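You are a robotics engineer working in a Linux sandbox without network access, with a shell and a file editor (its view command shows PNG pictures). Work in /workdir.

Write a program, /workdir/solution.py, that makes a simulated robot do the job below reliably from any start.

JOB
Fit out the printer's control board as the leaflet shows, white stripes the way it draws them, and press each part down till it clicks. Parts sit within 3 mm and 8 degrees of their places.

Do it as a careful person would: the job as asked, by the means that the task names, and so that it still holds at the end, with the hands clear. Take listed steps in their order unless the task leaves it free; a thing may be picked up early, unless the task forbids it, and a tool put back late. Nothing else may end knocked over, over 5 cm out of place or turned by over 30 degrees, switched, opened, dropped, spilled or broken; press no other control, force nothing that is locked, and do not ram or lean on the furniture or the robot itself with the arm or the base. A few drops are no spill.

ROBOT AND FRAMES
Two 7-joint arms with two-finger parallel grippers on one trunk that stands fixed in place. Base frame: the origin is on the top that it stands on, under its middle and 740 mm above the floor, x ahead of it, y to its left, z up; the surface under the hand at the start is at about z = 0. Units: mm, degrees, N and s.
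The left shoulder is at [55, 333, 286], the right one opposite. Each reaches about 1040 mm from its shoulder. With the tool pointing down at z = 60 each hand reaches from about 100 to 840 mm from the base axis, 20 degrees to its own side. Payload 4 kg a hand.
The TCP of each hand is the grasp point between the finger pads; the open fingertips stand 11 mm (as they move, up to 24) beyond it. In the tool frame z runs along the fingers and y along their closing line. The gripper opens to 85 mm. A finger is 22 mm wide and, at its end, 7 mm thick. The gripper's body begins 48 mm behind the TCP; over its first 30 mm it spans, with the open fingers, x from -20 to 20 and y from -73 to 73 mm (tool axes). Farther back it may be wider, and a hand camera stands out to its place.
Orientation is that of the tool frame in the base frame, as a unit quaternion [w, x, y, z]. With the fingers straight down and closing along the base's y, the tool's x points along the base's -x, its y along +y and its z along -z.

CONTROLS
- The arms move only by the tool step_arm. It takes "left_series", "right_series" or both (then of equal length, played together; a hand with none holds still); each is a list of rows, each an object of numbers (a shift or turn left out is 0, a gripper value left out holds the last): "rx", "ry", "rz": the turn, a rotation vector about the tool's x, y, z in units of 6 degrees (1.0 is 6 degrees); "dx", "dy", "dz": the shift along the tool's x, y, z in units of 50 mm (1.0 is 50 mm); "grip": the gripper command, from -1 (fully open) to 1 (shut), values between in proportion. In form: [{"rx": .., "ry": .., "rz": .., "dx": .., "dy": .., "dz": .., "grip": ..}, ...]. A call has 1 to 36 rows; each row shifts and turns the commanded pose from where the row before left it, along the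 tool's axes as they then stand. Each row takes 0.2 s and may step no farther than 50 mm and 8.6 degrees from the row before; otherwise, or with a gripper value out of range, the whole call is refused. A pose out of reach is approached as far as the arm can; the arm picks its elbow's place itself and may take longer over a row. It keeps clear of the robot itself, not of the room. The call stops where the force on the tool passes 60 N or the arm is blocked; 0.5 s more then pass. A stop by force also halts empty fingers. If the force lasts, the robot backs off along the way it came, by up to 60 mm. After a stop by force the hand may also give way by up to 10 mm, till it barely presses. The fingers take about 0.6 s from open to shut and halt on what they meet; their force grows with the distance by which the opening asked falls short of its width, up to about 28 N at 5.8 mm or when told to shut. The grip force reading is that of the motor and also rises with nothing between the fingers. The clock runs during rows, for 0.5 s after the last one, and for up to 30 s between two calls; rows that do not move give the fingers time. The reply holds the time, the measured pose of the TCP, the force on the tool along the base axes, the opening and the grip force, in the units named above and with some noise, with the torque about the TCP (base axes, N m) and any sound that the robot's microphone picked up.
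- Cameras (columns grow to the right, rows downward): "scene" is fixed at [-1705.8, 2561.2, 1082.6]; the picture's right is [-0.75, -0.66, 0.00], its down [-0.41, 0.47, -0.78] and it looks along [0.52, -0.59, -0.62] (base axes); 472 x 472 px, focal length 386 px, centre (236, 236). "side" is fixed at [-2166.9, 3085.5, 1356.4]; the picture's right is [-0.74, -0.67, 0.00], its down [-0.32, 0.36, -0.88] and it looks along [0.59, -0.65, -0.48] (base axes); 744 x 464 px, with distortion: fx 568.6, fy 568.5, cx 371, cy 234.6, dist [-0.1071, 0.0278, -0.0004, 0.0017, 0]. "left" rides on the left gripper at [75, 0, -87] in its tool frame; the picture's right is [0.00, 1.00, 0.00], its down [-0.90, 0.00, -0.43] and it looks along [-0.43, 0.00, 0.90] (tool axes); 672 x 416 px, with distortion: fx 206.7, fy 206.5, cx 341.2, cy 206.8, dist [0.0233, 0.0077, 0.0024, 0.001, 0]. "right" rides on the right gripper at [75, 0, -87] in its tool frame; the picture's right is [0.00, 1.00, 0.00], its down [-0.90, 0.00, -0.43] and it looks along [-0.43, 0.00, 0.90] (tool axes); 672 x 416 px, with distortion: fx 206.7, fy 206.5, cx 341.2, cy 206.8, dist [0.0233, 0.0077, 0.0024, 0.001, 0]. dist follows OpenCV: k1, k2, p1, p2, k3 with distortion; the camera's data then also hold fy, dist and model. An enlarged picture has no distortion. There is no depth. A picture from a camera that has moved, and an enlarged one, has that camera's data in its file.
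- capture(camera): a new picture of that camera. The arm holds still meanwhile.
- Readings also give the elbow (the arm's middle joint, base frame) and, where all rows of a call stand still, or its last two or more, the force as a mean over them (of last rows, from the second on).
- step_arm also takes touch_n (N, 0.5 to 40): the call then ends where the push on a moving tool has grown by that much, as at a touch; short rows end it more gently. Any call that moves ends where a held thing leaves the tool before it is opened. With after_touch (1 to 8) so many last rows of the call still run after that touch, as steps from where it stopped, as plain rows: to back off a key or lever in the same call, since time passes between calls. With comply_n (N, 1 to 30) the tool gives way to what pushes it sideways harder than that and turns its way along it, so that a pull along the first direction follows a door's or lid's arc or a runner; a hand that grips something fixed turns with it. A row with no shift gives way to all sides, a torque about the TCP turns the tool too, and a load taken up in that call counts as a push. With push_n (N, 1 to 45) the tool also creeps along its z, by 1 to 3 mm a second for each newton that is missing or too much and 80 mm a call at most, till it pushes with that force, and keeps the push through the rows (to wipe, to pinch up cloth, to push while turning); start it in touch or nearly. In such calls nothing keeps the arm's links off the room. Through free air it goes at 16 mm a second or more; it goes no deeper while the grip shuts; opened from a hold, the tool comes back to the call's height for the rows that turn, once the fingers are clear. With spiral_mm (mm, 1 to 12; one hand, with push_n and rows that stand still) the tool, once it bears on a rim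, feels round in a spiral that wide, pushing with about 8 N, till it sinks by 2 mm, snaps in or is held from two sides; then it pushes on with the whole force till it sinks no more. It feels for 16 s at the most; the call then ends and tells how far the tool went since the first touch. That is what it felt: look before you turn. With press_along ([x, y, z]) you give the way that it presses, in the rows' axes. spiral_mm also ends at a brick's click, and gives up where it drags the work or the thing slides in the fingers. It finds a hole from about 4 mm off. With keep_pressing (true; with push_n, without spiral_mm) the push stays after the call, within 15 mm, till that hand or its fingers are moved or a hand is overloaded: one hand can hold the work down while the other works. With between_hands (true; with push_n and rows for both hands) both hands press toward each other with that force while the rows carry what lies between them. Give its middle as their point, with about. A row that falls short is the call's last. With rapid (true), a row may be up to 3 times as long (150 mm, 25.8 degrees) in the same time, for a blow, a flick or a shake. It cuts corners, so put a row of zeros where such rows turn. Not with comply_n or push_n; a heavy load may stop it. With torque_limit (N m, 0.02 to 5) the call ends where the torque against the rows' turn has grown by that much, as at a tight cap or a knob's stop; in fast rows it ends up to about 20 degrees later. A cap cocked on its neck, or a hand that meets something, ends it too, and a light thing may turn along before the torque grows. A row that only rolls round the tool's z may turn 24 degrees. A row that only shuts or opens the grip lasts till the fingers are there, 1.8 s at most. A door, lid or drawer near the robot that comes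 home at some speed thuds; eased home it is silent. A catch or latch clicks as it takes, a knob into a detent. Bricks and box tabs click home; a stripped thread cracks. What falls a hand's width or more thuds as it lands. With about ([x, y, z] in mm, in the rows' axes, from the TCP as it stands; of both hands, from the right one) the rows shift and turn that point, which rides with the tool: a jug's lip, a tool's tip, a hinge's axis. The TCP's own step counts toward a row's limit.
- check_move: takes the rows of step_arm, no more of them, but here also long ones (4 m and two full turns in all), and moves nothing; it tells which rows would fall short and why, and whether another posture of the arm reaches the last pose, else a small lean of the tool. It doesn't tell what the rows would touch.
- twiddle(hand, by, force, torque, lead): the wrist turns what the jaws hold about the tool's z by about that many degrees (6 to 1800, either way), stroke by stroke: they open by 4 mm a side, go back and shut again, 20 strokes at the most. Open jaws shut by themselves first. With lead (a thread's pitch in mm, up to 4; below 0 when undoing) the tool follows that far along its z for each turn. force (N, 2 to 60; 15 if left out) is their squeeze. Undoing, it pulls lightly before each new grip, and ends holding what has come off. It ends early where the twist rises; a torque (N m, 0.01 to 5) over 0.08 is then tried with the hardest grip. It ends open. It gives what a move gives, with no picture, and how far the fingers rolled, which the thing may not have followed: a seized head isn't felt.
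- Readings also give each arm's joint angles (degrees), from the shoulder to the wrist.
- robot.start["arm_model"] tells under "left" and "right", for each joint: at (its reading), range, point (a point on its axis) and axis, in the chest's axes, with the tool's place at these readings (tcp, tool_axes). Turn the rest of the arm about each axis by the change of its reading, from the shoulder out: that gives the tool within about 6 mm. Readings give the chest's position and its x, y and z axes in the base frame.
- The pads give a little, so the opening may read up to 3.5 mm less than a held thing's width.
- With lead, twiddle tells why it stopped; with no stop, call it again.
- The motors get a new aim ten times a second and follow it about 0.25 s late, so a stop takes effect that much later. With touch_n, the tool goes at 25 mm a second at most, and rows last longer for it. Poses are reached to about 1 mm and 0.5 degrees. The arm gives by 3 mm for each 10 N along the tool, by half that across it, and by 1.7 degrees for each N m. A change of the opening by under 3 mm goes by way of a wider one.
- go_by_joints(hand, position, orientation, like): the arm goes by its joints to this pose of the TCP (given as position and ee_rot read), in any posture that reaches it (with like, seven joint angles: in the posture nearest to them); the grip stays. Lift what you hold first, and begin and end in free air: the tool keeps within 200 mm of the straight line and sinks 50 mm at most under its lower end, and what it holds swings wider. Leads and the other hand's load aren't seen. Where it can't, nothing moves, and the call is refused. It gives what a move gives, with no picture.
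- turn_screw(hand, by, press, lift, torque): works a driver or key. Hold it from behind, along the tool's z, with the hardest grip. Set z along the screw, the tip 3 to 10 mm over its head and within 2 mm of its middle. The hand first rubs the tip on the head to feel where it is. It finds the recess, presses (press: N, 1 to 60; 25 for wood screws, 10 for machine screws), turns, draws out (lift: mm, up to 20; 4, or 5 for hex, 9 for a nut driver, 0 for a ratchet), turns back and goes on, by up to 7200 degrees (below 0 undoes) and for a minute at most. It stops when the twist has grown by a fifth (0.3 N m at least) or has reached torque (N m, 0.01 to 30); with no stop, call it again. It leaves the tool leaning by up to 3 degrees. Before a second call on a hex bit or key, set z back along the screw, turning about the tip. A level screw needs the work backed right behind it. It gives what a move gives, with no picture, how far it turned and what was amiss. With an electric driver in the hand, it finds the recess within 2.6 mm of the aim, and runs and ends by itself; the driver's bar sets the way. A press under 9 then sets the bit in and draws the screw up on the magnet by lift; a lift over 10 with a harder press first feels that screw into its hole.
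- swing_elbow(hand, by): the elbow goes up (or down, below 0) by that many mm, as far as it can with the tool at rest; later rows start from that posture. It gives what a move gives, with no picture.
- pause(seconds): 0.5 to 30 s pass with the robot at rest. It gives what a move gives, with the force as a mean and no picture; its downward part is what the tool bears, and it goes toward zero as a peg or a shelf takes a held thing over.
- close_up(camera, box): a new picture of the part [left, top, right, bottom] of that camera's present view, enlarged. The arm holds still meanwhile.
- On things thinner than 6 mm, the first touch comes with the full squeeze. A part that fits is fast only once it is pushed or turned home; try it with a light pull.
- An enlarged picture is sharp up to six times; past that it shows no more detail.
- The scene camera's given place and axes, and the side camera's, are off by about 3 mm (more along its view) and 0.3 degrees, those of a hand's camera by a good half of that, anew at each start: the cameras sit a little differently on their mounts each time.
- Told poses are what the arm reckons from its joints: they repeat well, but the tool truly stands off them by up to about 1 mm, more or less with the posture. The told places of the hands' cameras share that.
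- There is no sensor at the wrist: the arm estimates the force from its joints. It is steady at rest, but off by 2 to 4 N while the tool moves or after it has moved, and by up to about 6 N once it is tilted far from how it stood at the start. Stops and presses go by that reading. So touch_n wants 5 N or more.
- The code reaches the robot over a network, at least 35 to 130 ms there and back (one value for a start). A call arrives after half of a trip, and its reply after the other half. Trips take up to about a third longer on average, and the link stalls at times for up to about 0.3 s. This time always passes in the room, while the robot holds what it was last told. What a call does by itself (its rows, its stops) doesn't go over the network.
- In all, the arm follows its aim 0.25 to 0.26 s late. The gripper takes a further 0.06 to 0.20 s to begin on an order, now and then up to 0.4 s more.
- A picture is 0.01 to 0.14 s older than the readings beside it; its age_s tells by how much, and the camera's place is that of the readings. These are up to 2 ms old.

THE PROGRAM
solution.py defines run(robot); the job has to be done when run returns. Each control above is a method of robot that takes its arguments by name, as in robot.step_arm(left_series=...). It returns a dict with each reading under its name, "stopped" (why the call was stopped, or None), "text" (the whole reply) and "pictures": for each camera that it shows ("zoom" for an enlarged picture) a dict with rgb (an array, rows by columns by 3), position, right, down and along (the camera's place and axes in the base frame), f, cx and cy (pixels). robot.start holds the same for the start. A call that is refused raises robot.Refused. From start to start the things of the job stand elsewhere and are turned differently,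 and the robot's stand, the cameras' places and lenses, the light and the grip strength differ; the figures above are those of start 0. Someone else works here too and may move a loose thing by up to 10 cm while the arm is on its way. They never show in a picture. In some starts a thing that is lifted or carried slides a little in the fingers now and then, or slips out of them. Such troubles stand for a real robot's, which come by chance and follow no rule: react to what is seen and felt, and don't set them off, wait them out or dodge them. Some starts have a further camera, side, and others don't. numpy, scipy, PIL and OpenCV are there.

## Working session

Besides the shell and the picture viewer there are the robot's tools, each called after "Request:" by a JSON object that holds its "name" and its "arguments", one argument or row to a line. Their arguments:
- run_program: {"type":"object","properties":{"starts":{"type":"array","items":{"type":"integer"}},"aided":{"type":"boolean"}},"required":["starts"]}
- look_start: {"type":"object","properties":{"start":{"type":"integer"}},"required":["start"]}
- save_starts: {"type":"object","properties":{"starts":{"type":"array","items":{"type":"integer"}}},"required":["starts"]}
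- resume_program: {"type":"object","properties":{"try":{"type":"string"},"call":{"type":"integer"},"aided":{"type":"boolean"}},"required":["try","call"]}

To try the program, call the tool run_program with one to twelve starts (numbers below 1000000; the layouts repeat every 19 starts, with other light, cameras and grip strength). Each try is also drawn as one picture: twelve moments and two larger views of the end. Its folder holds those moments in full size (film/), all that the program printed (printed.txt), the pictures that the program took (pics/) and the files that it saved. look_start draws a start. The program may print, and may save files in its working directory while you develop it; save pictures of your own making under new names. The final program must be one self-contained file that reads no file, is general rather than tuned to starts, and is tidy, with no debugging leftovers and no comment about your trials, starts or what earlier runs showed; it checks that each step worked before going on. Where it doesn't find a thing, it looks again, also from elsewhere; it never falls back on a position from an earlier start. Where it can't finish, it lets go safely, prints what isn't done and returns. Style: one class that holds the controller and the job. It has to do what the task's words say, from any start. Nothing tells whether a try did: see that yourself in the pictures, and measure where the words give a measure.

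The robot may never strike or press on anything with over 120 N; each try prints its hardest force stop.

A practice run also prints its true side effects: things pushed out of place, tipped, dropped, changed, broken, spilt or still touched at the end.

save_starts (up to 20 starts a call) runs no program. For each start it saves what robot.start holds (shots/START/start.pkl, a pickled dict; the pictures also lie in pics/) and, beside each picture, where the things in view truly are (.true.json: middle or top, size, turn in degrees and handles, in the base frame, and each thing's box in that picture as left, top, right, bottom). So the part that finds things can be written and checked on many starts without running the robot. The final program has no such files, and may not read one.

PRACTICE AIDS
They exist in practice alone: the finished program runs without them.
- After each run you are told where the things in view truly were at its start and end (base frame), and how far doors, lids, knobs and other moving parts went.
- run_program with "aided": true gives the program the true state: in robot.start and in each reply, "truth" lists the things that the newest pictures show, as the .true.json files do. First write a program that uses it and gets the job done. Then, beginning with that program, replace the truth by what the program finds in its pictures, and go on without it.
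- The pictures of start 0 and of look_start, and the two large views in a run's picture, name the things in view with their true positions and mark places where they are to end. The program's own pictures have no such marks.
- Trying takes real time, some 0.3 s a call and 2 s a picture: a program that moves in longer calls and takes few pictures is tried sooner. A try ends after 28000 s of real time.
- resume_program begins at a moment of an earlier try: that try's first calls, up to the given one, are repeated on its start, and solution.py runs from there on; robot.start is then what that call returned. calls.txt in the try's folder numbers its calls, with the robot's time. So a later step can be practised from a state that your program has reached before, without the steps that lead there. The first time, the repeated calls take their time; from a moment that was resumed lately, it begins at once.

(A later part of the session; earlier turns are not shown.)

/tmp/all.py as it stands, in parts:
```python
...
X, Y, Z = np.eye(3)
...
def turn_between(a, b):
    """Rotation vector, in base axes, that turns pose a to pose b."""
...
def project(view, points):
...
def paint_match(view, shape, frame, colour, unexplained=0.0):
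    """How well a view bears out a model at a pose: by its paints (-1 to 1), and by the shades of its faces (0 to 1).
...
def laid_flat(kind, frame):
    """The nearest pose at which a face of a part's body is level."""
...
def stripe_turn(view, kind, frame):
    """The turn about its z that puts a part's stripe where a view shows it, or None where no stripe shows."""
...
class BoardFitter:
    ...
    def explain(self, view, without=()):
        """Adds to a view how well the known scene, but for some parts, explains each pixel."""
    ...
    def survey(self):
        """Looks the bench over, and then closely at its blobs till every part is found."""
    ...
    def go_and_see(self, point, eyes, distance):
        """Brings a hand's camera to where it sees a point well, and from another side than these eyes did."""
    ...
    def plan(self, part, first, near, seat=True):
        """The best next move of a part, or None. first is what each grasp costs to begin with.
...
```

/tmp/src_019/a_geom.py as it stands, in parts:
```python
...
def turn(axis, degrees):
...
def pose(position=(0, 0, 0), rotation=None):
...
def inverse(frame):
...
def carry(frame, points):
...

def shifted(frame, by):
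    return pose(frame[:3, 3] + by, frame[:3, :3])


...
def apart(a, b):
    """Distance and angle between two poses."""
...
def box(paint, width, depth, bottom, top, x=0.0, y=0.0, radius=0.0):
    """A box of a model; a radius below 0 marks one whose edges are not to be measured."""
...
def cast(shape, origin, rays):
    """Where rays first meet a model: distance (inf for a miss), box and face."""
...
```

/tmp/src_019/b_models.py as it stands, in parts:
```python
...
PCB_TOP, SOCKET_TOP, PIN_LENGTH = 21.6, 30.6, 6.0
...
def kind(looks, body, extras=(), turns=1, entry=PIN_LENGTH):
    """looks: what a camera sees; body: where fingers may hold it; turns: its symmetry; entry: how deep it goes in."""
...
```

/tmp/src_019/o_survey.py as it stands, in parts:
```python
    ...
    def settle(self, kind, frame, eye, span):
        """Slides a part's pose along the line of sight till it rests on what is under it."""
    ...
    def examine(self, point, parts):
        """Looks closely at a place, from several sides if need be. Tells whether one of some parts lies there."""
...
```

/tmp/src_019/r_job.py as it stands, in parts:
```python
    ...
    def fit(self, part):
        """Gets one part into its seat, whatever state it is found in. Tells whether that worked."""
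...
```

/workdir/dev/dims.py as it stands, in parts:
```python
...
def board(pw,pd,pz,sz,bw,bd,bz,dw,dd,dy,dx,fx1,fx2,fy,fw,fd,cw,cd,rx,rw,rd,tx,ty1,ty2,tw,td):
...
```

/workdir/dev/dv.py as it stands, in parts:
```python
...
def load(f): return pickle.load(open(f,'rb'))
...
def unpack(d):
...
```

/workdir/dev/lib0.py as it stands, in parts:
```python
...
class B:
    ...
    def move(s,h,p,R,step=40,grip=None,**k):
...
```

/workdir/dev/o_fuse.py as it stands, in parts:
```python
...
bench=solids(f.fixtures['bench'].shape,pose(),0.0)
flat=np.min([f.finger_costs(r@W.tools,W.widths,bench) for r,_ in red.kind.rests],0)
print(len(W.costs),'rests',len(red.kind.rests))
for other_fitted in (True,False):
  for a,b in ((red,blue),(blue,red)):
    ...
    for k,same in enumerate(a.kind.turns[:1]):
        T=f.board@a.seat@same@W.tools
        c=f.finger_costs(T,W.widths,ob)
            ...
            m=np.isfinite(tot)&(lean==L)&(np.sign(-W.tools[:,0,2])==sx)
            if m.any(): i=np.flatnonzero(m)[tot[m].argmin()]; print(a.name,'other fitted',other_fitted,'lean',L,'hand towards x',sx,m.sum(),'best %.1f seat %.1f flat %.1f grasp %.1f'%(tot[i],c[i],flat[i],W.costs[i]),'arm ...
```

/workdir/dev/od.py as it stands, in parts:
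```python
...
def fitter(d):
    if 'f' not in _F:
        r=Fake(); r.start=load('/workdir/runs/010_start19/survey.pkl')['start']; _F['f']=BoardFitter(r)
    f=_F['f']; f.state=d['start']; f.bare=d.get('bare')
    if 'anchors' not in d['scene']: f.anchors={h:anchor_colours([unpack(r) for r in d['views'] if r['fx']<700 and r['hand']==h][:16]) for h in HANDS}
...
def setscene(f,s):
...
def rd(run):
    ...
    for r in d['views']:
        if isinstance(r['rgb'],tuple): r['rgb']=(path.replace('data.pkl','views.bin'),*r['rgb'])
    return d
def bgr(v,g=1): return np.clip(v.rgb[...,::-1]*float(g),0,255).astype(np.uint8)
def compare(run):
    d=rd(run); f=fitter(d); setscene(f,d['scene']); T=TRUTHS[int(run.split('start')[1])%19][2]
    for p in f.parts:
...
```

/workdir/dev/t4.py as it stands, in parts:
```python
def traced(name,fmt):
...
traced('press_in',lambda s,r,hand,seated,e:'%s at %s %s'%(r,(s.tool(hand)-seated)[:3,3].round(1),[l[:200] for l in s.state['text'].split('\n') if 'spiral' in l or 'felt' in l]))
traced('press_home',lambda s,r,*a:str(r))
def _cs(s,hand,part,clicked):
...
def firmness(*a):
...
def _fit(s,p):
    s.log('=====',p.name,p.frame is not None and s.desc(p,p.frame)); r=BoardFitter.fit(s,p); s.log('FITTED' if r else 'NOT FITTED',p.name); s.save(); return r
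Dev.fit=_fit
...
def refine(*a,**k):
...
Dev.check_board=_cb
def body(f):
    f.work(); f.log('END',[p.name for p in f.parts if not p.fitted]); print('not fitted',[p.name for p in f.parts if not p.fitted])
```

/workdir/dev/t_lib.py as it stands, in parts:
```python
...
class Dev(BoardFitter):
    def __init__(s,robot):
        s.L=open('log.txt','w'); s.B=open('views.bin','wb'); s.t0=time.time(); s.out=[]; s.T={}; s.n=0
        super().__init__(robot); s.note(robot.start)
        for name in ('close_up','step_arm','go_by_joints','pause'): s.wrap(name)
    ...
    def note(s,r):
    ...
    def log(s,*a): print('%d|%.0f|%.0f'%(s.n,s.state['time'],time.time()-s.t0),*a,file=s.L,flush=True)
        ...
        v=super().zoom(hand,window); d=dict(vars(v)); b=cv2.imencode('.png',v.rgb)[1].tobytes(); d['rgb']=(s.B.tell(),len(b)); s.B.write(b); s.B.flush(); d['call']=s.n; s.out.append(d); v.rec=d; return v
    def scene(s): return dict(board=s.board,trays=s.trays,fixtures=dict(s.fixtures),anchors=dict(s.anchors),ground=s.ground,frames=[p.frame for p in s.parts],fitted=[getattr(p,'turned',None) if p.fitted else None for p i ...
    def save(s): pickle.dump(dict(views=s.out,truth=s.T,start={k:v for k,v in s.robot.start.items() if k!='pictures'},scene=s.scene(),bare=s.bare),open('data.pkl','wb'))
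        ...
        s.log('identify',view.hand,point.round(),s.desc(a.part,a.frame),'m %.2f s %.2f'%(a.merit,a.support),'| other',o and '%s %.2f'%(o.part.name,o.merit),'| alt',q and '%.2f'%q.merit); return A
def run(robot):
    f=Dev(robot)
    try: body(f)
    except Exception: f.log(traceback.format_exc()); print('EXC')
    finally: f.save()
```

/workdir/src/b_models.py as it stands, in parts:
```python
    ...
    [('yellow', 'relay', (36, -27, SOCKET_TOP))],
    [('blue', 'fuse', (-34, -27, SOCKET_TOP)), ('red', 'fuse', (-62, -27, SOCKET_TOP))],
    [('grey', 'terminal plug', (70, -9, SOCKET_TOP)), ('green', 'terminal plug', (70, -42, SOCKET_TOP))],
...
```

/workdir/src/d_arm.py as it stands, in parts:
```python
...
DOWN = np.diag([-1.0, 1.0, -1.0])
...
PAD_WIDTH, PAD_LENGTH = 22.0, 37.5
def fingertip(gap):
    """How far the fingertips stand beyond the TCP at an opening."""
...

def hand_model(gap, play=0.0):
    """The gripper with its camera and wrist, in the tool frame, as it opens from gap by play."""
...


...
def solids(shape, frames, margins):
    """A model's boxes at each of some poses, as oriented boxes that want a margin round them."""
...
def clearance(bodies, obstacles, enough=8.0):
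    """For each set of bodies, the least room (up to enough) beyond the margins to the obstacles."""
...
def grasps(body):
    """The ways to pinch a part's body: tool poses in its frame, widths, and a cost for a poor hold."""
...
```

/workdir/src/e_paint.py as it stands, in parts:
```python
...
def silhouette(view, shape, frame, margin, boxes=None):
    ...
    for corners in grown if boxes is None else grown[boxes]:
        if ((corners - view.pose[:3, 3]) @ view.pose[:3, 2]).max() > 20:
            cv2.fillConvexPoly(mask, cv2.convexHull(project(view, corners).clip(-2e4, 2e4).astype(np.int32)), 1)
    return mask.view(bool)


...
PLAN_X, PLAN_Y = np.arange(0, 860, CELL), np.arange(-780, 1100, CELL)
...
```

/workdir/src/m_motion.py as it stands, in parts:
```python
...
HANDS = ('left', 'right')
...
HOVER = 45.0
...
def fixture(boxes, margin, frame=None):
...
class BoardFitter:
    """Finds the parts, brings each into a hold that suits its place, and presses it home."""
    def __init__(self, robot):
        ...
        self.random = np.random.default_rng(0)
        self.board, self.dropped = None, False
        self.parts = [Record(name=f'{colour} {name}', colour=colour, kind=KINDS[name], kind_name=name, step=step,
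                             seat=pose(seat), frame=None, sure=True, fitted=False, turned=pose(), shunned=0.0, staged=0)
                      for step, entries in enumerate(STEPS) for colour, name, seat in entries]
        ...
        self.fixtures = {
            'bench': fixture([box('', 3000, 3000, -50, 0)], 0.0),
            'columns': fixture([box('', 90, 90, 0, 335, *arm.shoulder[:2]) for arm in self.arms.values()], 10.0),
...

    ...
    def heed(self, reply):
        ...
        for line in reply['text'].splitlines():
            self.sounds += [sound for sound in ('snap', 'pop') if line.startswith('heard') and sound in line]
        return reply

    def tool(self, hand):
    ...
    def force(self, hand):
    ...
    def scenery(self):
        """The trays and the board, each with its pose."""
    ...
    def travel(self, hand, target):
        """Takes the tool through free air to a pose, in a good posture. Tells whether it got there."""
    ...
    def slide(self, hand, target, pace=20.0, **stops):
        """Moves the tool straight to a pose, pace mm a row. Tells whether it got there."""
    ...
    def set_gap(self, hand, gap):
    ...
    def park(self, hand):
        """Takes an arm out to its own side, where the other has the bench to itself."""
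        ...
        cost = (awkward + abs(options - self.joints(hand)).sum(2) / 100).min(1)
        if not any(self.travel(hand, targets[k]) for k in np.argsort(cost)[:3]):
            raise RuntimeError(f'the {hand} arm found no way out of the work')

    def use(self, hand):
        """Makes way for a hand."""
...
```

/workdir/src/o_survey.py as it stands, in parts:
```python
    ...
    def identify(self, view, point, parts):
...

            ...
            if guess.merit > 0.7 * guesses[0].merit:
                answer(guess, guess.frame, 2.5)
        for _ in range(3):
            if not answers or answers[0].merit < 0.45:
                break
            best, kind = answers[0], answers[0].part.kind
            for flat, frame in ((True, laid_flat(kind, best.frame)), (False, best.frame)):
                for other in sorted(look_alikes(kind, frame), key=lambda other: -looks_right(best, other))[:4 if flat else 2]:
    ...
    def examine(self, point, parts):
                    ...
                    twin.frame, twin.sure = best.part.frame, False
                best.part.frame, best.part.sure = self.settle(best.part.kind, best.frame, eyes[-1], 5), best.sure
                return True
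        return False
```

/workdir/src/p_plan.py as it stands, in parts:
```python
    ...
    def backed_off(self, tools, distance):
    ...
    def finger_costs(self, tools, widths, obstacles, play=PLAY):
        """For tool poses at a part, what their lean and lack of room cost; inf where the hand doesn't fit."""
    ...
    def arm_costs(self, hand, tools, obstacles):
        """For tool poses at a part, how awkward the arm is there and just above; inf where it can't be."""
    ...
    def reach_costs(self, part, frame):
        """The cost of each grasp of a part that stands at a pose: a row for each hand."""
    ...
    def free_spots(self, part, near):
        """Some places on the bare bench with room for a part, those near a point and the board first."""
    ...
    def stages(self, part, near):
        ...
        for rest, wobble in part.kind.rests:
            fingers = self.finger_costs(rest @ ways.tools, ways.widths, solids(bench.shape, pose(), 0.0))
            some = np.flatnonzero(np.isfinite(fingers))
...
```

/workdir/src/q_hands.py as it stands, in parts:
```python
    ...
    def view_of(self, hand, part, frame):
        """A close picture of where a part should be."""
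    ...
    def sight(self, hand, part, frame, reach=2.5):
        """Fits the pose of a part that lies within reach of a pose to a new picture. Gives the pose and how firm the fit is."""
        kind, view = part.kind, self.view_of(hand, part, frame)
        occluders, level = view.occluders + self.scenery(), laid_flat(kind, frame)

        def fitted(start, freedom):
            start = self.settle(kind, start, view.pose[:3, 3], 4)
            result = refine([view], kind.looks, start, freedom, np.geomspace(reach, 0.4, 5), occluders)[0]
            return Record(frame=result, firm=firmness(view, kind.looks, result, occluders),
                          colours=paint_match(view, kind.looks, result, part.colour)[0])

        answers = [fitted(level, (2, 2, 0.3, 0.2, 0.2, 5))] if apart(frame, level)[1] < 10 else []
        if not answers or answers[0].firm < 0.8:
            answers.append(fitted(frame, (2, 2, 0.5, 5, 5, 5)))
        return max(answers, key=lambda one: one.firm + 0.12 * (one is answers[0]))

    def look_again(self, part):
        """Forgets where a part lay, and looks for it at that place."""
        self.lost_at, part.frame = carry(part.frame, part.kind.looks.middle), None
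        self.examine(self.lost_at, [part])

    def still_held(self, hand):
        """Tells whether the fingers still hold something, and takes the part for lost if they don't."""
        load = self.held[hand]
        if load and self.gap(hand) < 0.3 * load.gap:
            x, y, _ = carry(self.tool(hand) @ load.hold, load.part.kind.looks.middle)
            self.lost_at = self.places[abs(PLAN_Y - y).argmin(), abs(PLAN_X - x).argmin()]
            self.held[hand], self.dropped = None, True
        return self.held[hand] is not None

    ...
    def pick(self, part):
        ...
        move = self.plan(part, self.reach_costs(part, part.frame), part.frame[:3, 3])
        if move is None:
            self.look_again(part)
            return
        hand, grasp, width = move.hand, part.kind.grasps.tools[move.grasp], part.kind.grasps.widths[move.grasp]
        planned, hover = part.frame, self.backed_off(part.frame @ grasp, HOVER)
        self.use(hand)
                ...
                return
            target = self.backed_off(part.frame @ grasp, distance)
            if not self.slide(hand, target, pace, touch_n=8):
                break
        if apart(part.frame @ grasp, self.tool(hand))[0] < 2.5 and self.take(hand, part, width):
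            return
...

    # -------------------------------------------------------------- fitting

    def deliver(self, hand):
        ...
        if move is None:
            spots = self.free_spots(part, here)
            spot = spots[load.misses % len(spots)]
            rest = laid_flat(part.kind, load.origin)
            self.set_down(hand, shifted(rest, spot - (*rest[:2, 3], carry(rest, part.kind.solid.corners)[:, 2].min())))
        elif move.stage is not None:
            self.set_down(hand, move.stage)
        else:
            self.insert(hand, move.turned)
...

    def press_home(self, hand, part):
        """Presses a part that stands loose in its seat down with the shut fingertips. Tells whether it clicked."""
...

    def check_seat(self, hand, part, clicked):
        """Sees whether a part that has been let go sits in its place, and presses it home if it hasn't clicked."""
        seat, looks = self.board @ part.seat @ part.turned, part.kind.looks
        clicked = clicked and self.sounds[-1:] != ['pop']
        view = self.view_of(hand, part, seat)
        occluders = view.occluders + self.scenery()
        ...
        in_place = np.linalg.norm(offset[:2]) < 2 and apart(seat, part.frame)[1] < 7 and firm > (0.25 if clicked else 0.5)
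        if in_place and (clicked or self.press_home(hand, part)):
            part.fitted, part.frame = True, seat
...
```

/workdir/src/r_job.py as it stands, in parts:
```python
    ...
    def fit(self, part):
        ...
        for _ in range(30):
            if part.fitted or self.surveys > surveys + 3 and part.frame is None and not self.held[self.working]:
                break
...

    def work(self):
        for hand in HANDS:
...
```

```bash
cd /workdir && sed -i 's/flat=np.min(\[f.finger_costs(r@W.tools/flat=np.min([f.finger_costs(shifted(r,.5*Z)@W.tools/; s/for other_fitted in (True,False):/for other_fitted,up in ((True,0),(True,2),(False,0)):/; s/T=f.board@a.seat@same@W.tools/T=shifted(f.board@a.seat@same,up*Z)@W.tools/; s/other fitted.,other_fitted,/other fitted'"'"',other_fitted,up,/; s/f.reach_costs(a,f.board@a.seat)/f.reach_costs(a,shifted(f.board@a.seat,up*Z))/' dev/o_fuse.py && OMP_NUM_THREADS=1 python3 dev/o_fuse.py
```

```text
24710 rests 4
red fuse other fitted True 0 lean 30 hand towards x 1 1 best 11.5 seat 0.7 flat 1.5 grasp 9.3 arm [0.69 0.91]
blue fuse other fitted True 0 lean 30 hand towards x -1 1 best 12.3 seat 0.7 flat 1.5 grasp 10.1 arm [0.93 0.68]
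blue fuse other fitted True 0 lean 30 hand towards x 1 4 best 9.3 seat 0.5 flat 1.5 grasp 7.3 arm [0.37 0.59]
red fuse other fitted True 2 lean 30 hand towards x 1 4 best 9.4 seat 0.6 flat 1.5 grasp 7.3 arm [0.41 0.62]
blue fuse other fitted True 2 lean 30 hand towards x -1 4 best 9.6 seat 0.6 flat 1.5 grasp 7.5 arm [0.64 0.4 ]
blue fuse other fitted True 2 lean 30 hand towards x 1 13 best 7.8 seat 0.7 flat 1.6 grasp 5.6 arm [0.32 0.54]
blue fuse other fitted True 2 lean 45 hand towards x 1 2 best 11.8 seat 0.9 flat 0.9 grasp 10.0 arm [1.   1.35]
red fuse other fitted False 0 lean 30 hand towards x 1 13 best 7.5 seat 0.4 flat 1.6 grasp 5.6 arm [0.32 0.54]
red fuse other fitted False 0 lean 45 hand towards x 1 34 best 7.5 seat 0.8 flat 1.1 grasp 5.6 arm [0.71 1.18]
blue fuse other fitted False 0 lean 30 hand towards x -1 13 best 7.8 seat 0.4 flat 1.6 grasp 5.9 arm [0.56 0.31]
blue fuse other fitted False 0 lean 30 hand towards x 1 4 best 9.3 seat 0.5 flat 1.5 grasp 7.3 arm [0.37 0.59]
blue fuse other fitted False 0 lean 45 hand towards x -1 22 best 8.3 seat 0.8 flat 1.1 grasp 6.4 arm [1.08  inf]
blue fuse other fitted False 0 lean 60 hand towards x -1 7 best 9.8 seat 1.4 flat 0.6 grasp 7.7 arm [2.36  inf]
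```

```bash
cd /workdir && python3 - <<'E'
def sub(f,a,b,n=1):
    s=open(f).read(); assert s.count(a)>=1,(f,a); assert n!=1 or s.count(a)==1,(f,a,s.count(a)); open(f,'w').write(s.replace(a,b))
def between(f,a,b,new):
    s=open(f).read(); i=s.index(a); j=s.index(b,i) if b else len(s); open(f,'w').write(s[:i]+new+s[j:])
sub('src/b_models.py',"[('blue', 'fuse', (-34, -27, SOCKET_TOP)), ('red', 'fuse', (-62, -27, SOCKET_TOP))]","[('red', 'fuse', (-62, -27, SOCKET_TOP)), ('blue', 'fuse', (-34, -27, SOCKET_TOP))]")
sub('src/m_motion.py',"fixture([box('', 3000, 3000, -50, 0)], 0.0)","fixture([box('', 3000, 3000, -50, 0)], -0.5)")
sub('src/p_plan.py',"solids(bench.shape, pose(), 0.0))","solids(bench.shape, pose(), bench.margin))")
sub('src/m_motion.py',"seat=pose(seat), frame=None, sure=True, fitted=False, turned=pose(), shunned=0.0, staged=0)","seat=pose(seat), frame=None, last=None, sure=True, fitted=False, turned=pose(),\n                             shunned=0.0, staged=0, nudged=0)")
f='src/q_hands.py'
between(f,"        kind, view = part.kind, self.view_of(hand, part, frame)","    def still_held",'''        kind, view = part.kind, self.view_of(hand, part, frame)
        occluders, answers = view.occluders + self.scenery(), []

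        def answer(start, flat):
            if flat and apart(start, laid_flat(kind, start))[1] > 12:
                return
            start = self.settle(kind, laid_flat(kind, start), view.pose[:3, 3], 4) if flat else start
            result = refine([view], kind.looks, start, (2, 2, 0.3, 0.2, 0.2, 5) if flat else (2, 2, 2, 5, 5, 5),
                            np.geomspace(reach, 0.4, 5), occluders)[0]
            answers.append(Record(frame=result, flat=flat, firm=firmness(view, kind.looks, result, occluders),
                                  colours=paint_match(view, kind.looks, result, part.colour)[0]))

        answer(frame, True)
        if not answers or answers[0].firm < 0.8:
            answer(frame, False)
            answer(answers[-1].frame, True)
            stripe = stripe_turn(view, kind, frame) if 'white' in kind.looks.paints else None
            if stripe is not None and apart(stripe, pose())[1] > 1:
                answer(frame @ stripe, True)
        return max(answers, key=lambda one: one.firm + 0.12 * one.flat)

    def look_again(self, part):
        """Forgets where a part lay, and looks for it at that place."""
        self.lost_at, part.last, part.frame = carry(part.frame, part.kind.looks.middle), part.frame, None
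        self.examine(self.lost_at, [part])

''')
sub(f,"""        if move is None:
            self.look_again(part)
            return
        hand, grasp""","""        if move is None:
            self.nudge(part)
            self.look_again(part)
            return
        hand, grasp""")
sub(f,"""            target = self.backed_off(part.frame @ grasp, distance)
            if not self.slide(hand, target, pace, touch_n=8):""","""            target = self.backed_off(part.frame @ grasp, distance)
            above = lowest(target, fingertip_corners(width)) - lowest(part.frame, part.kind.solid.corners)
            if not self.slide(hand, shifted(target, -(above + 0.7) * (above < 1.2) * Z), pace, touch_n=8):""")
sub(f,"if apart(part.frame @ grasp, self.tool(hand))[0] < 2.5 and","if apart(part.frame @ grasp, self.tool(hand))[0] < 3 and")
sub(f,"""            spots = self.free_spots(part, here)
            spot = spots[load.misses % len(spots)]
            rest = laid_flat(part.kind, load.origin)
            self.set_down(hand, shifted(rest, spot - (*rest[:2, 3], carry(rest, part.kind.solid.corners)[:, 2].min())))
""","""            rest = laid_flat(part.kind, load.origin)
            places = [shifted(rest, spot - (*rest[:2, 3], lowest(rest, part.kind.solid.corners)))
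                      for spot in self.free_spots(part, here)[:6]] + [load.origin]
            self.set_down(hand, places[load.misses % len(places)])
""")
between(f,"    def press_home(","    def check_seat",'''    def tips_over(self, part, top, shift):
        """Brings shut fingertips over a point on a part's top, with room to move on by a shift.

        Gives the hand and the pose at which it touches that point, or None twice.
        """
        axes = [part_yaw(part.frame) @ turn(Z, yaw) @ DOWN @ turn(Y, lean) for yaw in range(0, 360, 30) for lean in range(-45, 46, 15)]
        tools = np.array([pose(top - rotation @ (-np.sign(rotation[2, 0].round(3)) * PAD_WIDTH / 2, 0, fingertip(0)), rotation)
                          for rotation in axes])
        obstacles, shut, choices = self.obstacles(without=[part]), np.zeros(len(tools)), []
        fingers = 4 * np.maximum(*(self.finger_costs(pose(by) @ tools, shut, obstacles, 0) for by in (0 * Z, shift)))
        for hand in HANDS:
            costs = fingers + self.arm_costs(hand, tools, obstacles) + [apart(tool, self.tool(hand))[1] / 180 for tool in tools]
            choices += [(cost + (hand != self.working), hand, k) for k, cost in enumerate(costs) if np.isfinite(cost)]
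        for _, hand, k in sorted(choices)[:3]:
            self.use(hand)
            self.set_gap(hand, 0)
            if self.travel(hand, self.backed_off(tools[k], HOVER - 10)):
                self.slide(hand, shifted(tools[k], 7 * Z), 10, touch_n=10)
                return hand, tools[k]
        return None, None

    def tips_away(self, hand):
        self.slide(hand, shifted(self.tool(hand), 7 * Z), 4)
        self.slide(hand, self.backed_off(self.aim[hand], HOVER - 10))

    def nudge(self, part):
        """Draws a part that the fingers can't get round to a freer place, with their shut tips on its top."""
        part.nudged += 1
        solid, obstacles, choices = part.kind.solid, self.obstacles(without=[part]), []
        top = carry(part.frame, part.kind.body.middle)
        top = top + (100 - cast(solid, carry(inverse(part.frame), top + 100 * Z), -part.frame[2:3, :3])[0][0]) * Z
        for way in (turn(Z, yaw)[:, 0] for yaw in range(0, 360, 30)):
            room = clearance(solids(solid, [shifted(part.frame, step * way + 2.5 * Z) for step in range(0, 25, 3)], 0.0), obstacles)
            length = 3 * (np.argmin(np.append(room >= min(0, room[0] - 0.3), False)) - 1)
            if length > 5:
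                cost = (self.reach_costs(part, shifted(part.frame, length * way)) + part.kind.grasps.costs).min()
                choices.append((min(cost, 20) - length / 10 + 0.5 * part.nudged * self.random.normal(), length * way))
        for _, shift in sorted(choices, key=lambda choice: choice[0])[:3]:
            hand, tool = self.tips_over(part, top, shift)
            if hand:
                self.slide(hand, shifted(tool, -3 * Z), 2, touch_n=8)
                self.slide(hand, shifted(self.aim[hand], shift), 3)
                self.tips_away(hand)
                self.set_gap(hand, 40)
                part.frame = shifted(part.frame, shift / 2)
                return

    def press_home(self, part):
        """Presses a part that stands in its seat down with the shut fingertips. Tells whether it clicked."""
        hand, tool = self.tips_over(part, carry(part.frame, part.kind.solid.high[:, 2].max() * Z), -4 * Z)
        if hand is None:
            return False
        self.sounds.clear()
        for depth in (7, 11, 15, 19):
            if not self.slide(hand, shifted(tool, -depth * Z), 2) or 'snap' in self.sounds or self.force(hand)[2] > 30:
                break
        self.tips_away(hand)
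        return self.sounds[-1:] == ['snap']

''')
sub(f,"self.press_home(hand, part)","self.press_home(part)")
sub(f,"axes = [part_yaw(part.frame) @ turn(Z, yaw) @ DOWN @ turn(Y, lean) for yaw in range(0, 360, 30) for lean in range(-45, 46, 15)]","axes = [self.board[:3, :3] @ turn(Z, yaw) @ DOWN @ turn(Y, lean) for yaw in range(0, 360, 30) for lean in range(-45, 46, 15)]")
sub('src/d_arm.py','''def hand_model(''','''def fingertip_corners(gap):
    return np.array([(x * PAD_WIDTH / 2, y * (gap / 2 + 7), fingertip(gap)) for x in (-1, 1) for y in (-1, 1)])


def hand_model(''')
sub('src/a_geom.py','''def shifted(''','''def lowest(frame, points):
    """The height of the lowest of some points of a frame."""
    return carry(frame, points)[:, 2].min()


def shifted(''')
f='src/o_survey.py'
sub(f,"""                answer(guess, guess.frame, 2.5)
""","""                answer(guess, guess.frame, 2.5)
        for part in parts:
            if part.last is not None and np.linalg.norm(part.last[:3, 3] - point) < 20:
                answer(Record(part=part, sure=True), part.last, 2.5)
""")
sub(f,"""                best.part.frame, best.part.sure = self.settle(best.part.kind, best.frame, eyes[-1], 5), best.sure
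""","""                flat = apart(best.frame, laid_flat(best.part.kind, best.frame))[1] < 5
                best.part.frame = self.settle(best.part.kind, best.frame, eyes[-1], 5) if flat else best.frame
                best.part.sure = best.sure
""")
sub('src/r_job.py',"if part.fitted or self.surveys","if part.fitted or part.nudged > 8 or self.surveys")
sub('dev/t4.py',"traced('press_home',","traced('tips_over',lambda s,r,p,top,sh:'%s top %s shift %s z%s'%(r[0],top,sh,r[0] and r[1][:3,2]))\ntraced('nudge',lambda s,r,p:p.name)\ntraced('press_home',")
sub('dev/t4.py',"s.save(); return r","s.save(); return True")
E
sed -n 1,100p src/a_geom.py | sed -n '/^def cast/,$p'; dev/build.sh t_lib.py t4.py
```

```text
def cast(shape, origin, rays):
    """Where rays first meet a model: distance (inf for a miss), box and face."""
    reciprocal = (1 / np.where(np.abs(rays) < 1e-9, 1e-9, rays)).T[..., None]
    origin = np.reshape(origin, (-1, 3)).T[..., None]
    a, b = (shape.low.T[:, None] - origin) * reciprocal, (shape.high.T[:, None] - origin) * reciprocal
    enter, leave = np.minimum(a, b), np.maximum(a, b).min(0)
    distance = enter.max(0)
    distance[(distance > leave) | (leave < 0)] = np.inf
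    which, each = distance.argmin(1), np.arange(len(rays))
    axis = enter[:, each, which].argmax(0)
    return distance[each, which], which, 2 * axis + (rays[each, axis] < 0)
BUILT
```

```bash
cd /workdir && python3 - <<'E'
def sub(f,a,b,n=1):
    s=open(f).read(); assert s.count(a)>=1,(f,a); assert n!=1 or s.count(a)==1,(f,a,s.count(a)); open(f,'w').write(s.replace(a,b))
def between(f,a,b,new):
    s=open(f).read(); i=s.index(a); j=s.index(b,i) if b else len(s); open(f,'w').write(s[:i]+new+s[j:])
f='src/m_motion.py'
sub(f,"""            self.sounds += [sound for sound in ('snap', 'pop') if line.startswith('heard') and sound in line]
""","""            self.sounds += [sound for sound in ('snap', 'pop') if line.startswith('heard') and sound in line]
            self.loosened |= line.startswith('heard') and 'pop' in line
""")
sub(f,"self.board, self.dropped = None, False","self.board, self.dropped, self.loosened = None, False, False")
sub(f,"""        if not any(self.travel(hand, targets[k]) for k in np.argsort(cost)[:3]):
            raise RuntimeError(f'the {hand} arm found no way out of the work')
""","""        for _ in range(3):
            if any(self.travel(hand, targets[k]) for k in np.argsort(cost)[:3]):
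                break
            self.slide(hand, self.backed_off(self.aim[hand], 60), 10, touch_n=10)
""")
f='src/q_hands.py'
between(f,"        if move is None:\n            rest = laid_flat","        elif move.stage is not None","""        if move is None:
            self.put_aside(hand)
""")
sub(f,"""    # -------------------------------------------------------------- fitting
""",'''    def put_aside(self, hand):
        """Sets the held part down at a free place, lying as it lay before."""
        load = self.held[hand]
        rest = laid_flat(load.part.kind, load.origin)
        places = [shifted(rest, spot - (*rest[:2, 3], lowest(rest, load.part.kind.solid.corners)))
                  for spot in self.free_spots(load.part, self.tool(hand)[:3, 3])[:6]] + [load.origin]
        self.set_down(hand, places[load.misses % len(places)])

    # -------------------------------------------------------------- fitting
''')
sub(f,'''    def check_seat(self, hand, part, clicked):
        """Sees whether a part that has been let go sits in its place, and presses it home if it hasn't clicked."""
        seat, looks = self.board @ part.seat @ part.turned, part.kind.looks
        clicked = clicked and self.sounds[-1:] != ['pop']
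''','''    def check_seat(self, hand, part, clicked):
        """Sees whether a part that has been let go sits in its place, and presses it home if it hasn't just clicked."""
        seat, looks = self.board @ part.seat @ part.turned, part.kind.looks
        clicked, before, part.fitted = clicked and self.sounds[-1:] != ['pop'], part.fitted, False
''')
sub(f,"if in_place and (clicked or self.press_home(part)):","if in_place and (clicked or self.press_home(part) or before):")
f='src/r_job.py'
between(f,"    def work(self):",None,'''    def review(self):
        """After something was heard to come loose: looks at each fitted part that isn't covered, and presses it down again."""
        self.loosened = False
        for part in [part for part in self.parts if part.fitted]:
            point = carry(part.frame, part.kind.solid.high[:, 2].max() * Z)
            covered = any(cast(other.kind.solid, carry(inverse(other.frame), point), Z[None])[0][0] < 60
                          for other in self.parts if other.fitted and other is not part)
            hand = None if covered else self.go_and_see(point, [], 70 + part.kind.looks.size.max())
            if hand and self.check_board(hand, point, 200):
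                self.check_seat(hand, part, False)

    def work(self):
        """Takes the leaflet's steps in their order, as far as they succeed."""
        for hand in HANDS:
            x, y, _ = self.tool(hand)[:3, 3]
            self.slide(hand, pose((min(x, 420), y, 360), DOWN), 40)
        self.survey()
        for _ in range(2 * len(self.parts)):
            waiting = [part for part in self.parts if not part.fitted]
            if not waiting or not self.fit(waiting[0]):
                break
            if self.loosened:
                self.review()

    def clear_up(self):
        """Puts down what is still held, and takes both hands out of the way."""
        for hand in HANDS:
            for _ in range(5):
                if self.still_held(hand):
                    self.put_aside(hand)
        for hand in HANDS:
            self.park(hand)
''')
open('dev/z_run.py','w').write('''

def run(robot):
    fitter = BoardFitter(robot)
    for stage in (fitter.work, fitter.clear_up):
        try:
            stage()
        except Exception as trouble:
            print(f'Had to break off: {trouble!r}')
    left = [part.name for part in fitter.parts if not part.fitted]
    print('Not fitted: ' + ', '.join(left) + '.' if left else 'All parts are fitted and have clicked.')
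''')
sub('dev/t4.py',"s.save(); return True","s.save()\n    if not r: s.failed.append(p.name); s.parts=[q for q in s.parts if q is not p]; s.lost.append(p)\n    return True")
sub('dev/t4.py',"    f.work(); f.log('END',[p.name for p in f.parts if not p.fitted]); print('not fitted',[p.name for p in f.parts if not p.fitted])","    f.work(); f.clear_up(); f.log('END',f.failed); print('not fitted',f.failed)")
sub('dev/t4.py',"def body(f):","traced('review',lambda s,r:'done')\ndef body(f):")
sub('dev/t_lib.py',"s.n=0\n","s.n=0; s.failed=[]; s.lost=[]\n")
sub('dev/t_lib.py',"super().__init__(robot); s.note(robot.start)","super().__init__(robot); s.note(robot.start); s.all=list(s.parts)")
sub('dev/t_lib.py',"frames=[p.frame for p in s.parts],fitted=[getattr(p,'turned',None) if p.fitted else None for p in s.parts]","frames=[p.frame for p in s.all],fitted=[getattr(p,'turned',None) if p.fitted else None for p in s.all]")
E
cat src/r_job.py | head -25; dev/build.sh t_lib.py t4.py; cat dev/build.sh
cat > /tmp/a.py <<'E'
exec(open('/workdir/dev/od.py').read())
def seen(run,call):
    d=rd(run); f=fitter(d); r=[r for r in d['views'] if r['call']==call][0]; setscene(f,r['scene']); p=[p for p in f.parts if p.name==r['part']][0]
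    f.view_of=lambda *a:f.explain(unpack(r),[p]); s=f.sight(r['hand'],p,r['prior']); print(run,call,carry(r['prior'],p.kind.looks.middle),carry(s.frame,p.kind.looks.middle),turn_between(r['prior'],s.frame),s.flat,'f%.2f c%.2f'%(s.firm,s.colours)); return f,p,r
for c in (283,291,299,303,327): seen('019_start70',c)
for c in (808,810): seen('019_start61',c)
f,p,r=seen('019_start61',247); f.working='right'; m=f.plan(p,f.reach_costs(p,p.frame),p.frame[:3,3]); print(m.hand,m.cost,p.kind.grasps.costs[m.grasp],m.stage)
E
OMP_NUM_THREADS=1 python3 /tmp/a.py
```

```text
    # -------------------------------------------------------------- the job

    def fit(self, part):
        """Gets one part into its seat, whatever state it is found in. Tells whether that worked."""
        surveys = self.surveys
        for _ in range(30):
            if part.fitted or part.nudged > 8 or self.surveys > surveys + 3 and part.frame is None and not self.held[self.working]:
                break
            if self.still_held(self.working):
                self.deliver(self.working)
            elif part.frame is None or self.board is None:
                self.find(part)
            else:
                self.pick(part)
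        return part.fitted

    def find(self, part):
        """Looks for a part where it was dropped, and else over the whole bench."""
        dropped, self.dropped = self.dropped, False
        if dropped:
            self.set_gap(self.working, 40)
        if not (dropped and self.examine(self.lost_at, [part])):
            self.survey()

    def review(self):
BUILT
#!/bin/bash
# build.sh [dev files...]  -> solution.py
cd /workdir; cat src/[a-z]_*.py > solution.py; for f in "$@"; do cat dev/$f >> solution.py; done; python3 -m py_compile solution.py && python3 -c "import solution" && echo BUILT
019_start70 283 [ 226.55 -280.49    7.34] [ 226.07 -280.82    7.33] [-0.03  0.02 -0.2 ] True f0.62 c0.78
019_start70 291 [ 226.73 -280.39    7.42] [ 226.69 -280.1     7.49] [-0.    0.03 -0.03] True f0.59 c0.74
019_start70 299 [ 226.74 -280.26    7.94] [ 225.9  -280.56    7.66] [-0.15  8.94 -0.11] False f0.85 c0.80
019_start70 303 [ 225.88 -280.56    7.57] [ 226.56 -280.      7.36] [ 0.32 -7.71  0.04] True f0.47 c0.79
019_start70 327 [ 207.81 -138.8    10.7 ] [ 207.51 -137.88   10.39] [  -2.46 -179.94    0.  ] True f0.96 c0.52
019_start61 808 [ 401.54 -205.26   14.83] [ 400.66 -204.8    14.86] [-0.01 -0.01 -0.02] False f0.69 c0.00
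019_start61 810 [ 400.62 -204.84   15.06] [ 400.62 -204.84   15.06] [0. 0. 0.] False f0.00 c0.00
019_start61 247 [223.38 286.58  10.67] [223.48 285.87  10.61] [-0.   -0.02  0.56] True f0.82 c0.86Traceback (most recent call last):
  File "/tmp/a.py", line 7, in <module>
    f,p,r=seen('019_start61',247); f.working='right'; m=f.plan(p,f.reach_costs(p,p.frame),p.frame[:3,3]); print(m.hand,m.cost,p.kind.grasps.costs[m.grasp],m.stage)
                                                        ~~~~~~^^^^^^^^^^^^^^^^^^^^^^^^^^^^^^^^^^^^^^^^^^
  File "/tmp/all.py", line 1593, in plan
    for stage in 3 * self.stages(part, near):
                     ~~~~~~~~~~~^^^^^^^^^^^^
  File "/tmp/all.py", line 1558, in stages
    ways, spots, yaws = part.kind.grasps, self.free_spots(part, near), range(0, 360, 30)
                                          ~~~~~~~~~~~~~~~^^^^^^^^^^^^
  File "/tmp/all.py", line 1545, in free_spots
    room = np.minimum(ndimage.distance_transform_edt(self.bare & ~self.blobs) * CELL - radius,
                                                                 ^^^^^^^^^^^
TypeError: bad operand type for unary ~: 'NoneType'
```

```bash
cd /workdir && python3 - <<'E'
def sub(f,a,b,n=1):
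    s=open(f).read(); assert s.count(a)>=1,(f,a); assert n!=1 or s.count(a)==1,(f,a,s.count(a)); open(f,'w').write(s.replace(a,b))
sub('src/e_paint.py',"""        if ((corners - view.pose[:3, 3]) @ view.pose[:3, 2]).max() > 20:
            cv2.fillConvexPoly(mask, cv2.convexHull(project(view, corners).clip(-2e4, 2e4).astype(np.int32)), 1)
""","""        depth = (corners - view.pose[:3, 3]) @ view.pose[:3, 2] - 20
        ahead, behind = np.nonzero(np.outer(depth > 0, depth <= 0))
        cuts = corners[ahead] + (corners[behind] - corners[ahead]) * (depth[ahead] / (depth[ahead] - depth[behind]))[:, None]
        if depth.max() > 0:
            outline = project(view, np.vstack([corners[depth > 0], cuts]))
            cv2.fillConvexPoly(mask, cv2.convexHull(outline.astype(np.int32)), 1)
""")
sub('dev/od.py',"    return d","""    if run[:3]<='019':
        for s in [d['scene']]+[r['scene'] for r in d['views'] if 'scene' in r]:
            for k in ('frames','fitted'): s[k][10],s[k][11]=s[k][11],s[k][10]
    return d""") if 0 else 0
s=open('dev/od.py').read().replace("*r['rgb'])\n    return d","""*r['rgb'])
    if run[:3]<='019':
        for s in [d['scene']]+[r['scene'] for r in d['views'] if 'scene' in r]:
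            for k in ('frames','fitted'): s[k][10],s[k][11]=s[k][11],s[k][10]
    return d""").replace("f.bare=d.get('bare')","f.bare=d.get('bare'); f.blobs=~f.bare; f.places=np.stack(np.meshgrid(PLAN_X, PLAN_Y, 6.0), -1)[:, :, 0]")
open('dev/od.py','w').write(s)
E
sed -i 's/for c in (283,291,299,303,327): seen(.019_start70.,c)/seen("019_start61",258)/' /tmp/a.py; cat >> /tmp/a.py <<'E'
d=rd('019_start61'); r=[r for r in d['views'] if r['call']==897][0]; setscene(f,r['scene']); p=f.parts[11]; p.frame=r['answers'][0][1]; print(p.name,np.isfinite(f.reach_costs(p,p.frame)).sum())
f.use=lambda h:0; f.set_gap=lambda *a:0; f.travel=lambda h,t:print('travel',h,t[:3,2],t[:3,3]) or True; f.slide=lambda h,t,*a,**k:print('slide',t[:3,3]) or f.aim.update({h:t}); t0=time.time(); f.nudge(p); print(time.time()-t0)
E
OMP_NUM_THREADS=1 python3 /tmp/a.py
```

```text
019_start61 258 [223.27 285.41  10.73] [222.86 286.01  10.67] [-0.01  0.02  0.27] True f0.88 c0.88
019_start61 808 [ 401.54 -205.26   14.83] [ 400.97 -203.98   12.22] [-0.52 -0.68 -0.02] False f0.95 c0.93
019_start61 810 [ 400.62 -204.84   15.06] [ 401.63 -203.46   11.89] [2.41 0.55 0.54] False f0.99 c0.92
019_start61 247 [223.38 286.58  10.67] [223.48 285.87  10.61] [-0.   -0.02  0.56] True f0.82 c0.86Traceback (most recent call last):
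  File "/tmp/a.py", line 7, in <module>
    f,p,r=seen('019_start61',247); f.working='right'; m=f.plan(p,f.reach_costs(p,p.frame),p.frame[:3,3]); print(m.hand,m.cost,p.kind.grasps.costs[m.grasp],m.stage)
                                                                                                                ^^^^^^
AttributeError: 'NoneType' object has no attribute 'hand'
```

```bash
cd /workdir && cat > /tmp/a.py <<'E'
exec(open('/workdir/dev/od.py').read())
d=rd('019_start61'); f=fitter(d); f.working='right'
f.use=lambda h:0; f.set_gap=lambda *a:0; f.travel=lambda h,t:print('travel',h,t[:3,2],t[:3,3]) or True; f.slide=lambda h,t,*a,**k:print('slide',t[:3,3]) or f.aim.update({h:t})
for call,k in ((247,5),(897,11)):
    r=[r for r in d['views'] if r['call']==call][0]; setscene(f,r['scene']); p=f.parts[k]; p.frame=r['answers'][0][1] if 'answers' in r else r['fit']
    print(p.name,np.isfinite(f.reach_costs(p,p.frame)).sum(),[ (carry(inverse(F),carry(p.frame,p.kind.body.middle)),turn_between(F,p.frame)) for s,F in f.trays])
    t0=time.time(); F=p.frame; f.nudge(p); print(time.time()-t0); F=shifted(F,2*(p.frame-F)[:3,3]); print((f.reach_costs(p,F)+p.kind.grasps.costs).min())
E
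OMP_NUM_THREADS=1 python3 /tmp/a.py
```

```text
green heat sink 0 [(array([ 62.71, -95.71,  10.45]), array([ -0.05,   0.01, 169.02])), (array([-448.93,  -53.24,   11.43]), array([ -0.18,   0.03, 167.31]))]
travel right [ 0. -0. -1.] [223.48 285.87  76.15]
slide [223.48 285.87  48.15]
slide [223.48 285.87  38.15]
slide [244.27 297.87  38.15]
slide [375.9  14.5 313.5]
slide [375.9  14.5 348.5]
2.539337396621704
1.1385242790174517
blue fuse 0 [(array([570.47,  75.2 ,   6.6 ]), array([-47.97,  95.1 , -95.17])), (array([ 59.14, 101.05,   7.87]), array([-48.9 ,  95.03, -95.85]))]
travel right [-0.22  0.13 -0.97] [ 393.85 -220.33   70.78]
slide [ 389.9  -218.08   43.07]
slide [ 389.9  -218.08   33.07]
slide [ 377.9  -197.29   33.07]
slide [375.9  14.5 313.5]
slide [375.9  14.5 348.5]
4.002087593078613
2.906241556871812
```

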